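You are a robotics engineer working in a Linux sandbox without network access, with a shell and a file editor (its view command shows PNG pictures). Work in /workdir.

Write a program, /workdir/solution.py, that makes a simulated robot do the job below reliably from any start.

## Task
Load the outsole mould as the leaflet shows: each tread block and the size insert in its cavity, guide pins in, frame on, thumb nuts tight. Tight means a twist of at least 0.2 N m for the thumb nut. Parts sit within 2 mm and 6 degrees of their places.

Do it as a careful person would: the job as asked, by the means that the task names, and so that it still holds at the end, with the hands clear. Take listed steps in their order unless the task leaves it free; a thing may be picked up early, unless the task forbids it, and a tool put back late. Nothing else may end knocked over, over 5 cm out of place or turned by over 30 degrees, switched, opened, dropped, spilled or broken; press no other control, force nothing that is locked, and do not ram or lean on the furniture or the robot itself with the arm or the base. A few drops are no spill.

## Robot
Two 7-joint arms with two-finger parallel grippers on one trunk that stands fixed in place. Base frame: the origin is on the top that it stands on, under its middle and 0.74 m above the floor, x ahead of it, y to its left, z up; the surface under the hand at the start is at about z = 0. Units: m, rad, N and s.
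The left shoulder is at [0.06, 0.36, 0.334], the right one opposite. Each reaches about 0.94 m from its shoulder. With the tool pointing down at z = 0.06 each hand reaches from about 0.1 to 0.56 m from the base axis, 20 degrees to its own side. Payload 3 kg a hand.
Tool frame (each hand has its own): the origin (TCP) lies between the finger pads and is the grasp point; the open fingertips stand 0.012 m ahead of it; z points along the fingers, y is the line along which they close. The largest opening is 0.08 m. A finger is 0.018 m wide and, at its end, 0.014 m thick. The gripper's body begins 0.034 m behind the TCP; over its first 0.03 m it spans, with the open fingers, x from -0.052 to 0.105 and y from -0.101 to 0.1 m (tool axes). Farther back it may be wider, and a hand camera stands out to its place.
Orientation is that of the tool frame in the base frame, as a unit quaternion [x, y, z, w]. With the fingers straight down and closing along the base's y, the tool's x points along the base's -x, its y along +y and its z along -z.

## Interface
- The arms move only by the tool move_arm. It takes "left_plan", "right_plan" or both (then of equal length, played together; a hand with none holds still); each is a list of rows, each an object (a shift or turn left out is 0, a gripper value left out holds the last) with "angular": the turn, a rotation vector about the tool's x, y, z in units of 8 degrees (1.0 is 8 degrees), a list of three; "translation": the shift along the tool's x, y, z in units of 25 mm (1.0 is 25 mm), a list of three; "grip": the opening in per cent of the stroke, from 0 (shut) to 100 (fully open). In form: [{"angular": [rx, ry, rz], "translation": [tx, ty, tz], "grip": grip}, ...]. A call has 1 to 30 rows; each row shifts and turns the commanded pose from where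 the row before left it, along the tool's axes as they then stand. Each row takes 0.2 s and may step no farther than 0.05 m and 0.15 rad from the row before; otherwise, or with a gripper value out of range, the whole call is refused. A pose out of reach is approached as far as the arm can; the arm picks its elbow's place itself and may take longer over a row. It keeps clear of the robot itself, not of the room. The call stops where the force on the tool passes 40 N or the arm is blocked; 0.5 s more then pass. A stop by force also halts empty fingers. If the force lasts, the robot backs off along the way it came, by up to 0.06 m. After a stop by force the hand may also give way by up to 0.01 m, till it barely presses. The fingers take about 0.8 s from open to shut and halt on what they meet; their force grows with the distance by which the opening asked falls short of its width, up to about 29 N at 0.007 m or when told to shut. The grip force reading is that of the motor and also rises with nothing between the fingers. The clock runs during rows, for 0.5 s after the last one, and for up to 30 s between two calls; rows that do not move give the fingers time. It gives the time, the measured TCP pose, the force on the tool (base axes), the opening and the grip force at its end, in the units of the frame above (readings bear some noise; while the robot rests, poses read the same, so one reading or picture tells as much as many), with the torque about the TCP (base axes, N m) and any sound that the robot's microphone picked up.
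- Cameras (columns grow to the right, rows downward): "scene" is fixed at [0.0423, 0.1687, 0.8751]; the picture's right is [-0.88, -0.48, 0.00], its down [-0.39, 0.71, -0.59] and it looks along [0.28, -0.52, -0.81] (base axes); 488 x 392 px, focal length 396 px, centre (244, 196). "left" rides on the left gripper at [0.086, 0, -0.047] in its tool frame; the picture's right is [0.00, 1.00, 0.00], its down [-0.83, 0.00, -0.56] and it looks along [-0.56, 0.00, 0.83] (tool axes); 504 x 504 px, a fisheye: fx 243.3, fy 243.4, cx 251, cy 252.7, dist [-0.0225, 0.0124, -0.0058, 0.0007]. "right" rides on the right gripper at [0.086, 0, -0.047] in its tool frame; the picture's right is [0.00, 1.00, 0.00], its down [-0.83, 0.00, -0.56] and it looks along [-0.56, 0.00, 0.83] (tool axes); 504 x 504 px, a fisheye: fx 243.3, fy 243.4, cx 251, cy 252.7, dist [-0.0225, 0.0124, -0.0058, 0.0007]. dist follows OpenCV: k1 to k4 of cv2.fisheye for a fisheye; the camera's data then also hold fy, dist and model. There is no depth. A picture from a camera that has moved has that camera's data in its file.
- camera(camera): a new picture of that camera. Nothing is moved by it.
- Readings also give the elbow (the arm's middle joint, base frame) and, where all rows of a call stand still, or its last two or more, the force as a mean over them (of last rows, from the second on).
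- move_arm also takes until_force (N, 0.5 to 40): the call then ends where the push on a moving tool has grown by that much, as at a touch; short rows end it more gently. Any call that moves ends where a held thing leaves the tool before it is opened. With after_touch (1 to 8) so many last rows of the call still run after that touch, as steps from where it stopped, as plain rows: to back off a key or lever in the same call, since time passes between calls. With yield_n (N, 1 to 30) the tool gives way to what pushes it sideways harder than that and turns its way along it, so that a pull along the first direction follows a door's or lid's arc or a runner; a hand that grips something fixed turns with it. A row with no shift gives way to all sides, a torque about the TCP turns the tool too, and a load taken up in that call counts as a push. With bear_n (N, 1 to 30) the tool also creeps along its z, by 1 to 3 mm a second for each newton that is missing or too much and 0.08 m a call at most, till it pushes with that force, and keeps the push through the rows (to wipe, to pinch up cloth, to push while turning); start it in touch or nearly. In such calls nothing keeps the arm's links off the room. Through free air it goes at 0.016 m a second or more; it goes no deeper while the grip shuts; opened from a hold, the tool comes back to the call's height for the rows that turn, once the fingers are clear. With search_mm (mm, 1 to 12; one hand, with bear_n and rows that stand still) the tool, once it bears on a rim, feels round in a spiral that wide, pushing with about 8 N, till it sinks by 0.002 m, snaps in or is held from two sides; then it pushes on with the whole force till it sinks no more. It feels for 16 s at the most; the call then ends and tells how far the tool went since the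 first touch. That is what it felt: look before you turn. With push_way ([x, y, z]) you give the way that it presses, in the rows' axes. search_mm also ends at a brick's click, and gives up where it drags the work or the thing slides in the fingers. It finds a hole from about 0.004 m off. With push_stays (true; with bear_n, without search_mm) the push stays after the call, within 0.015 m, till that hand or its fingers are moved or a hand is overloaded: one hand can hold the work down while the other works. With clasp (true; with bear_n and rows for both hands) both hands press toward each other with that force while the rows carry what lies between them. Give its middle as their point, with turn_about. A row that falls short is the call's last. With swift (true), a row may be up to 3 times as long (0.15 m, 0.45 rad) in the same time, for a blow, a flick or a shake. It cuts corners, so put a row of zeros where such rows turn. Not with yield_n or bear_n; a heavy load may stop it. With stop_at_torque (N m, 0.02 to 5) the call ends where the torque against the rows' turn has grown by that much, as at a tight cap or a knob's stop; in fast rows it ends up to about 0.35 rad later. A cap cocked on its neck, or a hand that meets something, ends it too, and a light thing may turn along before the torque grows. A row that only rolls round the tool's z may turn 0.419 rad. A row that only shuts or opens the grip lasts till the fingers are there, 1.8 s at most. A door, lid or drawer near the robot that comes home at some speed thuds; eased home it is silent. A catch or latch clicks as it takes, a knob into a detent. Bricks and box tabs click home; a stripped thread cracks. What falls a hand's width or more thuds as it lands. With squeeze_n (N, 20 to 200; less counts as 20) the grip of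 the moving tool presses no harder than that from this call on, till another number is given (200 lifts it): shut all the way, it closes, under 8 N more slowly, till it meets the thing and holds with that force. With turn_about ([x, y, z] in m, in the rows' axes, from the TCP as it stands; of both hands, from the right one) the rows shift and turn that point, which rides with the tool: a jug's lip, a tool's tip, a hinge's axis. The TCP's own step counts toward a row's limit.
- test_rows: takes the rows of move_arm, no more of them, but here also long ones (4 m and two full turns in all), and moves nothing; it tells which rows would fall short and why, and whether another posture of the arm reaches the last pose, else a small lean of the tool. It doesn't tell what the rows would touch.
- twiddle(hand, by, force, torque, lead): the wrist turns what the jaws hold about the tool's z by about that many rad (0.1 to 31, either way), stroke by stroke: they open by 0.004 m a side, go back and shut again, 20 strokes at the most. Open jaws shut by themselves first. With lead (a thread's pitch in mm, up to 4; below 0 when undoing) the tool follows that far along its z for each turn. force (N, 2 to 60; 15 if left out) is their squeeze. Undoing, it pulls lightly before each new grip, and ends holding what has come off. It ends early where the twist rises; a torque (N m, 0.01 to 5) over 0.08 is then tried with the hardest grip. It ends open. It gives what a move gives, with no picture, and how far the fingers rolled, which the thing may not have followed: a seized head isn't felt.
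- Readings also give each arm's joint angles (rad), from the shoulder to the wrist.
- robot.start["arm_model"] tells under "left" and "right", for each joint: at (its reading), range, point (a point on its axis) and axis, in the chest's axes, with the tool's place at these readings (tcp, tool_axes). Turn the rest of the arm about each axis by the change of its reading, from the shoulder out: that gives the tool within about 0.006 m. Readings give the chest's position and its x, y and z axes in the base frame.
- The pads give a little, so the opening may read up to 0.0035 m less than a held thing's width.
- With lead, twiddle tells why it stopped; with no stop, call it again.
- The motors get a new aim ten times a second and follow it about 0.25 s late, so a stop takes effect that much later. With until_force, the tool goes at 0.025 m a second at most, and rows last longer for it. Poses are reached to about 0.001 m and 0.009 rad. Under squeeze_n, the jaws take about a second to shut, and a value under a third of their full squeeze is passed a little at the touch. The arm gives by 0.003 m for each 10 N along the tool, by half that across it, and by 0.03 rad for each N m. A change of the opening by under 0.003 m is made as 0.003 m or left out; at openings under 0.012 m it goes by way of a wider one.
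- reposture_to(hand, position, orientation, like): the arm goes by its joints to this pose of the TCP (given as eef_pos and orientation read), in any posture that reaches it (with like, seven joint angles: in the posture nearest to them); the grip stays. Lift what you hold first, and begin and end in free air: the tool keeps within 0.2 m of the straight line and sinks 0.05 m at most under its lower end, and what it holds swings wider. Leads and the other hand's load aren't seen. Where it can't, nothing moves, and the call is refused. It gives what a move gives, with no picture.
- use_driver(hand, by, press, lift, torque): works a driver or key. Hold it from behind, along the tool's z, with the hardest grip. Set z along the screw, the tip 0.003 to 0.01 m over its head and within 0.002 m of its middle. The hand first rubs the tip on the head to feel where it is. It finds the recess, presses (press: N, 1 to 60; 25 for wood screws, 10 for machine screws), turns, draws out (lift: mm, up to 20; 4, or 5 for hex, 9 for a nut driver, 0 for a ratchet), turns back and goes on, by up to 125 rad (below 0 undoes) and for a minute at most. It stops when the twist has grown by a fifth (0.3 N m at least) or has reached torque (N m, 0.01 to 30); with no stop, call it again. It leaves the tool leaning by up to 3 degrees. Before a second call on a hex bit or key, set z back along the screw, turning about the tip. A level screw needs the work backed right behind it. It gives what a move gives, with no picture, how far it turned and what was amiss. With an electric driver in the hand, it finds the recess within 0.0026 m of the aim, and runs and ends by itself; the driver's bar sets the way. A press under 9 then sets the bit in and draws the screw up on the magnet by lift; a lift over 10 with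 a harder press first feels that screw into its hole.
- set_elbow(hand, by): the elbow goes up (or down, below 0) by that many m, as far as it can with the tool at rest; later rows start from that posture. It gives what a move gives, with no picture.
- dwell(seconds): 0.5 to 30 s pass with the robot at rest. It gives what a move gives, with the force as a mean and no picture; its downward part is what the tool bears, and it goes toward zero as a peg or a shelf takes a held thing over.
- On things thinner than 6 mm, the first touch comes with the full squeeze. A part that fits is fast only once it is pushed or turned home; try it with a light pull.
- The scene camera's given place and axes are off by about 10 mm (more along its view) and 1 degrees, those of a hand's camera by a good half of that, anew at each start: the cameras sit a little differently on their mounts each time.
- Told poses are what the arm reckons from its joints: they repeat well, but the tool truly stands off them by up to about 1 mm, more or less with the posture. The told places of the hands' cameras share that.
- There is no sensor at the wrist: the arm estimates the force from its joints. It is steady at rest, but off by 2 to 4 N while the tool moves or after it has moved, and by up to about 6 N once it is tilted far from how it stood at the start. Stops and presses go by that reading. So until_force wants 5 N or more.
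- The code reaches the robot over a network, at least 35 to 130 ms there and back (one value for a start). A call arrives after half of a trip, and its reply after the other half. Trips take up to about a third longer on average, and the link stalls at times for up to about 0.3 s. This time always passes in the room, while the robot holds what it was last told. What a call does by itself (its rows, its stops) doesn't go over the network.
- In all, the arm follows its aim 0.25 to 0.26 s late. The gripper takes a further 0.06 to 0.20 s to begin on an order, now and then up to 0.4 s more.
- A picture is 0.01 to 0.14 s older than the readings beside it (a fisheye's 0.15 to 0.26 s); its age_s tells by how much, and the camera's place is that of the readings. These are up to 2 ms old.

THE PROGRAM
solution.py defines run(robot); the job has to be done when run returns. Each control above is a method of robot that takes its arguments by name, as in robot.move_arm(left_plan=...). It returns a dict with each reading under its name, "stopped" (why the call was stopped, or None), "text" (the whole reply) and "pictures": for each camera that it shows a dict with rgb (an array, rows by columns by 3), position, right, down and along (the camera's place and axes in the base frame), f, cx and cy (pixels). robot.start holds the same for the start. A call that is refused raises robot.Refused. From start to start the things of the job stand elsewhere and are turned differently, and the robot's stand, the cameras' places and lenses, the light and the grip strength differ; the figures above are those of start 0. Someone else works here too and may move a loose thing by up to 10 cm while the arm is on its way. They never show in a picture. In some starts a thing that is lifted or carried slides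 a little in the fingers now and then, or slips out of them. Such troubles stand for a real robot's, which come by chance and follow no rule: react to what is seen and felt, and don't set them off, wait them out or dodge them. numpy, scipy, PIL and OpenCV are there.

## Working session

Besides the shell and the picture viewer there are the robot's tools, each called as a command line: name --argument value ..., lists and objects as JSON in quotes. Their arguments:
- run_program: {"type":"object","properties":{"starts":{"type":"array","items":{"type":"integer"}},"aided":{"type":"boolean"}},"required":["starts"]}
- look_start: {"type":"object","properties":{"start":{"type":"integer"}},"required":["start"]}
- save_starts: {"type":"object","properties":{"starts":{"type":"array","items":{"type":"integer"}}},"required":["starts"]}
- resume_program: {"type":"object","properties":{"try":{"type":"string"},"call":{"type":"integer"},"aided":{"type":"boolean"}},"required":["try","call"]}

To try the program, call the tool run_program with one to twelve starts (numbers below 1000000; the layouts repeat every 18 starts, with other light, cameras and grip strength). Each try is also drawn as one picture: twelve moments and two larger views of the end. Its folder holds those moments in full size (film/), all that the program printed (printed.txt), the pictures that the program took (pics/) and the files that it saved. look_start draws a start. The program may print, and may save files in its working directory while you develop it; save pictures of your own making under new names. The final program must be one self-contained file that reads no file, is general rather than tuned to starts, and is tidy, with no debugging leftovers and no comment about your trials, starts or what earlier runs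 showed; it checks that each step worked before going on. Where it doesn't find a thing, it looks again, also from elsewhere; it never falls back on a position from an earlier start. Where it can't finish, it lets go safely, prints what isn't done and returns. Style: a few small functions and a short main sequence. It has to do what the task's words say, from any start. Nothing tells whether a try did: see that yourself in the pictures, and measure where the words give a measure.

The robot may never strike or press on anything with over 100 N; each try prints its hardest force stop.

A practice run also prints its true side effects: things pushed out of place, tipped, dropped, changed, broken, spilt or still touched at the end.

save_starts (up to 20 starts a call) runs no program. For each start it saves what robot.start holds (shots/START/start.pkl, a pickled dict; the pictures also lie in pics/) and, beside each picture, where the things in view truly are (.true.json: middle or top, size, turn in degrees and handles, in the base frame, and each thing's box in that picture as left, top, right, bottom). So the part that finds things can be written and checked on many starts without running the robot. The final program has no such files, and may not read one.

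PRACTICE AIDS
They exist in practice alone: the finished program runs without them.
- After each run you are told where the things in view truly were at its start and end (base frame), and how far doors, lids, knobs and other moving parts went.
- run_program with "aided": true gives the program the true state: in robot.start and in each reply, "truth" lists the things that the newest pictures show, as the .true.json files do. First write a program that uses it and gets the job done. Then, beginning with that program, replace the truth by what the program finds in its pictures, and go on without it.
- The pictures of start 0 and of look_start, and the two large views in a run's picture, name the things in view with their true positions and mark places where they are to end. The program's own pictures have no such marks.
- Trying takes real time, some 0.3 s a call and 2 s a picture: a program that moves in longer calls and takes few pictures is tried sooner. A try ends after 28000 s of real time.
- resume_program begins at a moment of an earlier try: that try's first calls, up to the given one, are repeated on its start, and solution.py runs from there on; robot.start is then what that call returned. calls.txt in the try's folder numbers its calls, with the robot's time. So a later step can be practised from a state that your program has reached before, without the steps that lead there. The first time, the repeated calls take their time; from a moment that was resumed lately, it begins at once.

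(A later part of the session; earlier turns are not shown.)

View /workdir/v/ends.png

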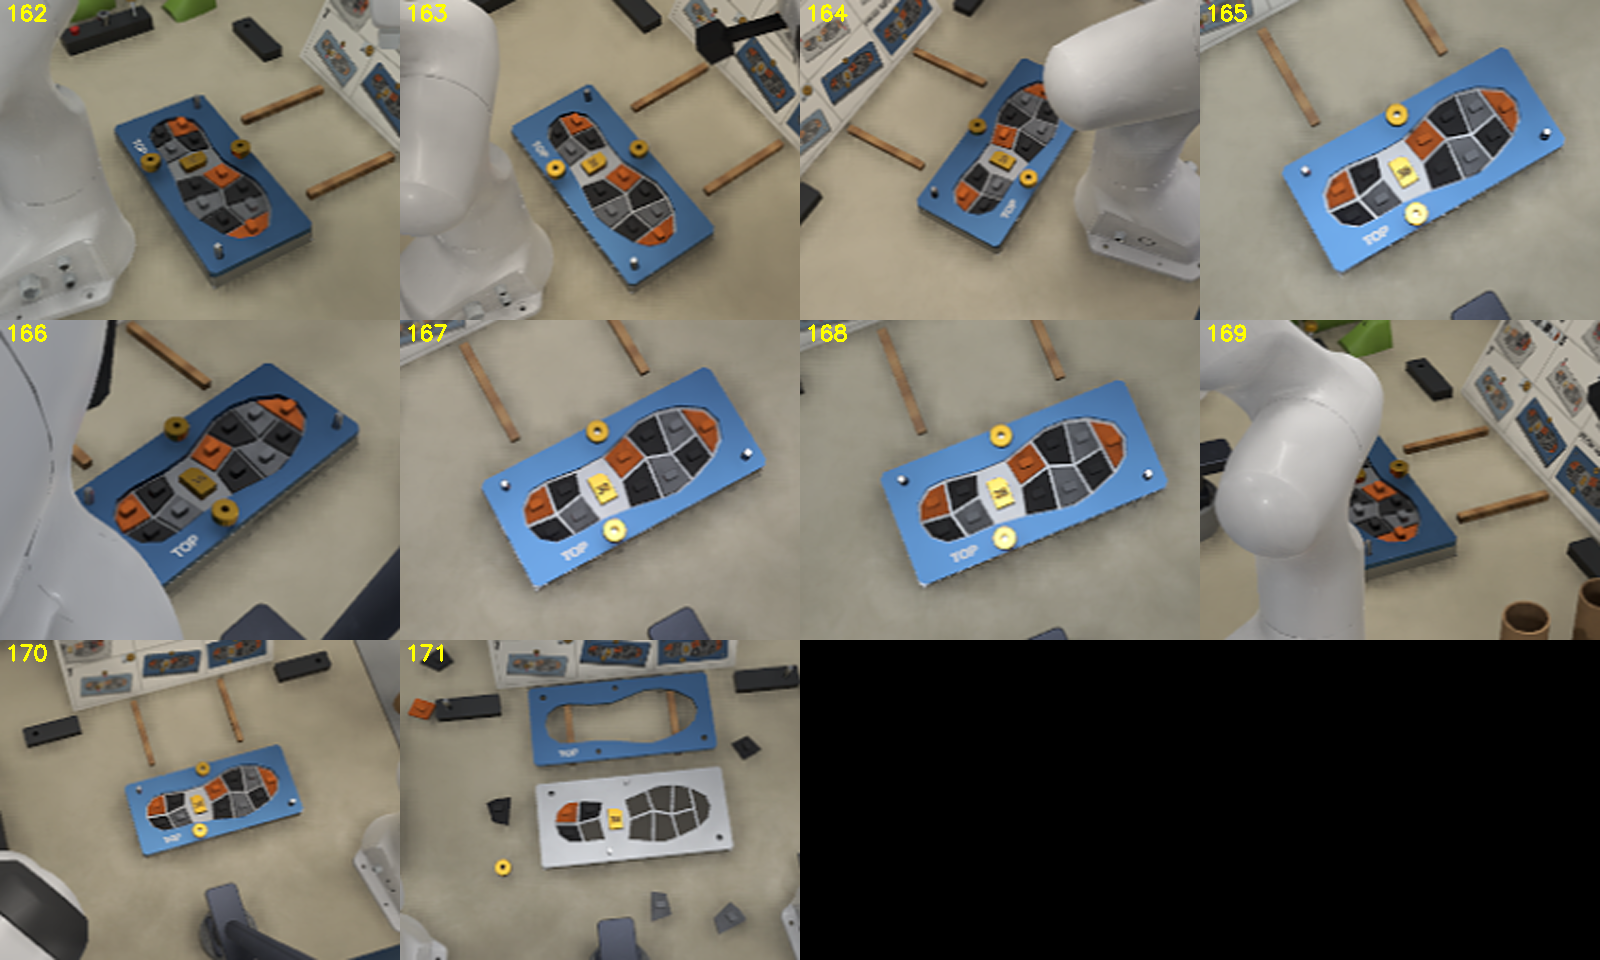

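View /workdir/runs/043_start171/film.png

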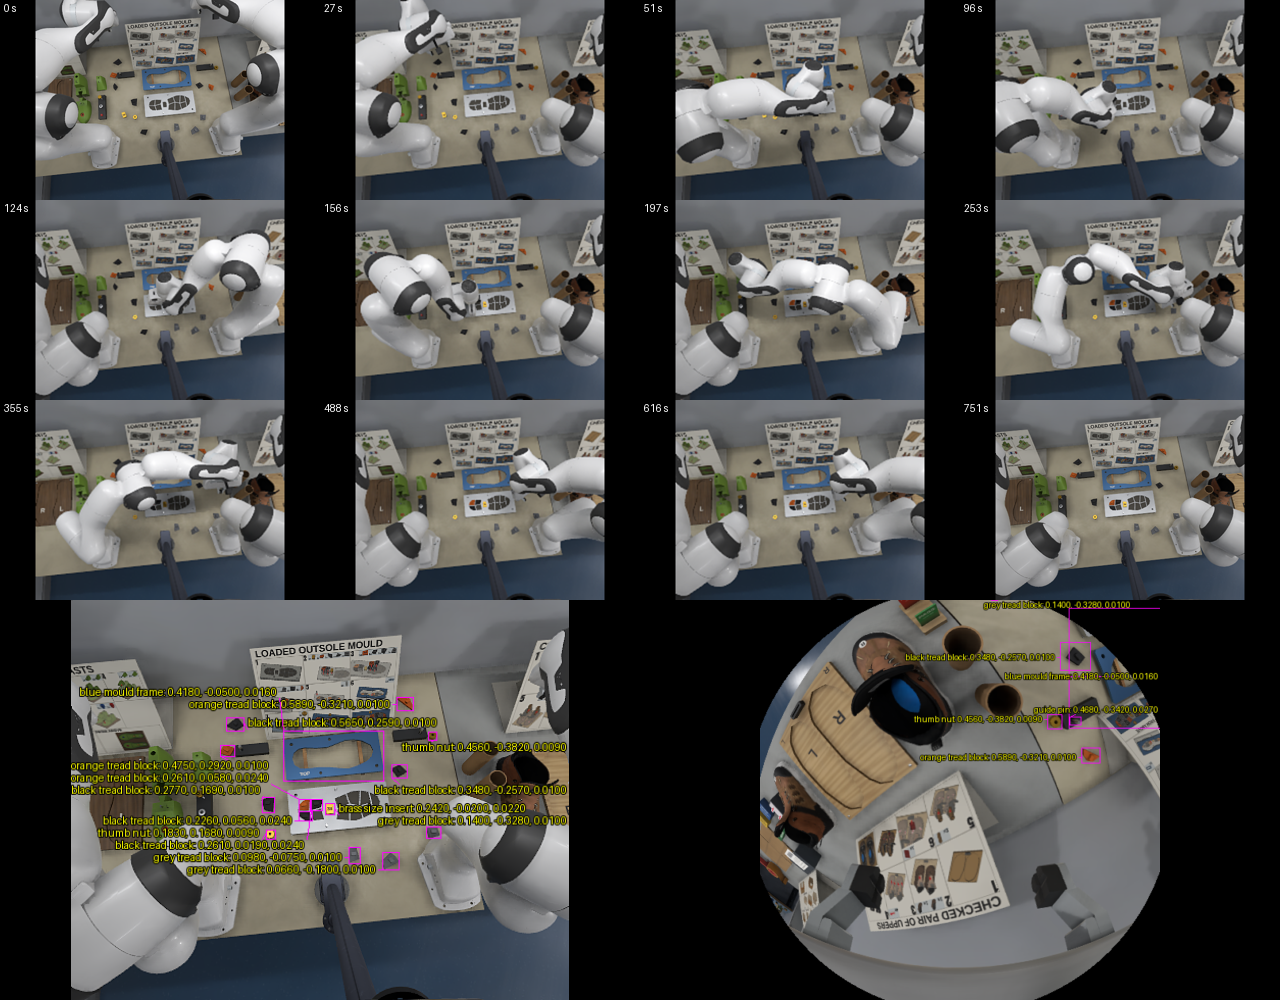

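```bash
cd /workdir && cmp solution.py final_043.py && echo same && python3 -m py_compile solution.py && echo compiles && grep -nE "open\(|pickle|truth|imread|np\.load|imwrite" solution.py; wc -l solution.py
```

```text
same
compiles
323:        if self.dazzled:  # what is clipped to white is in truth brighter still
2117 solution.py
```

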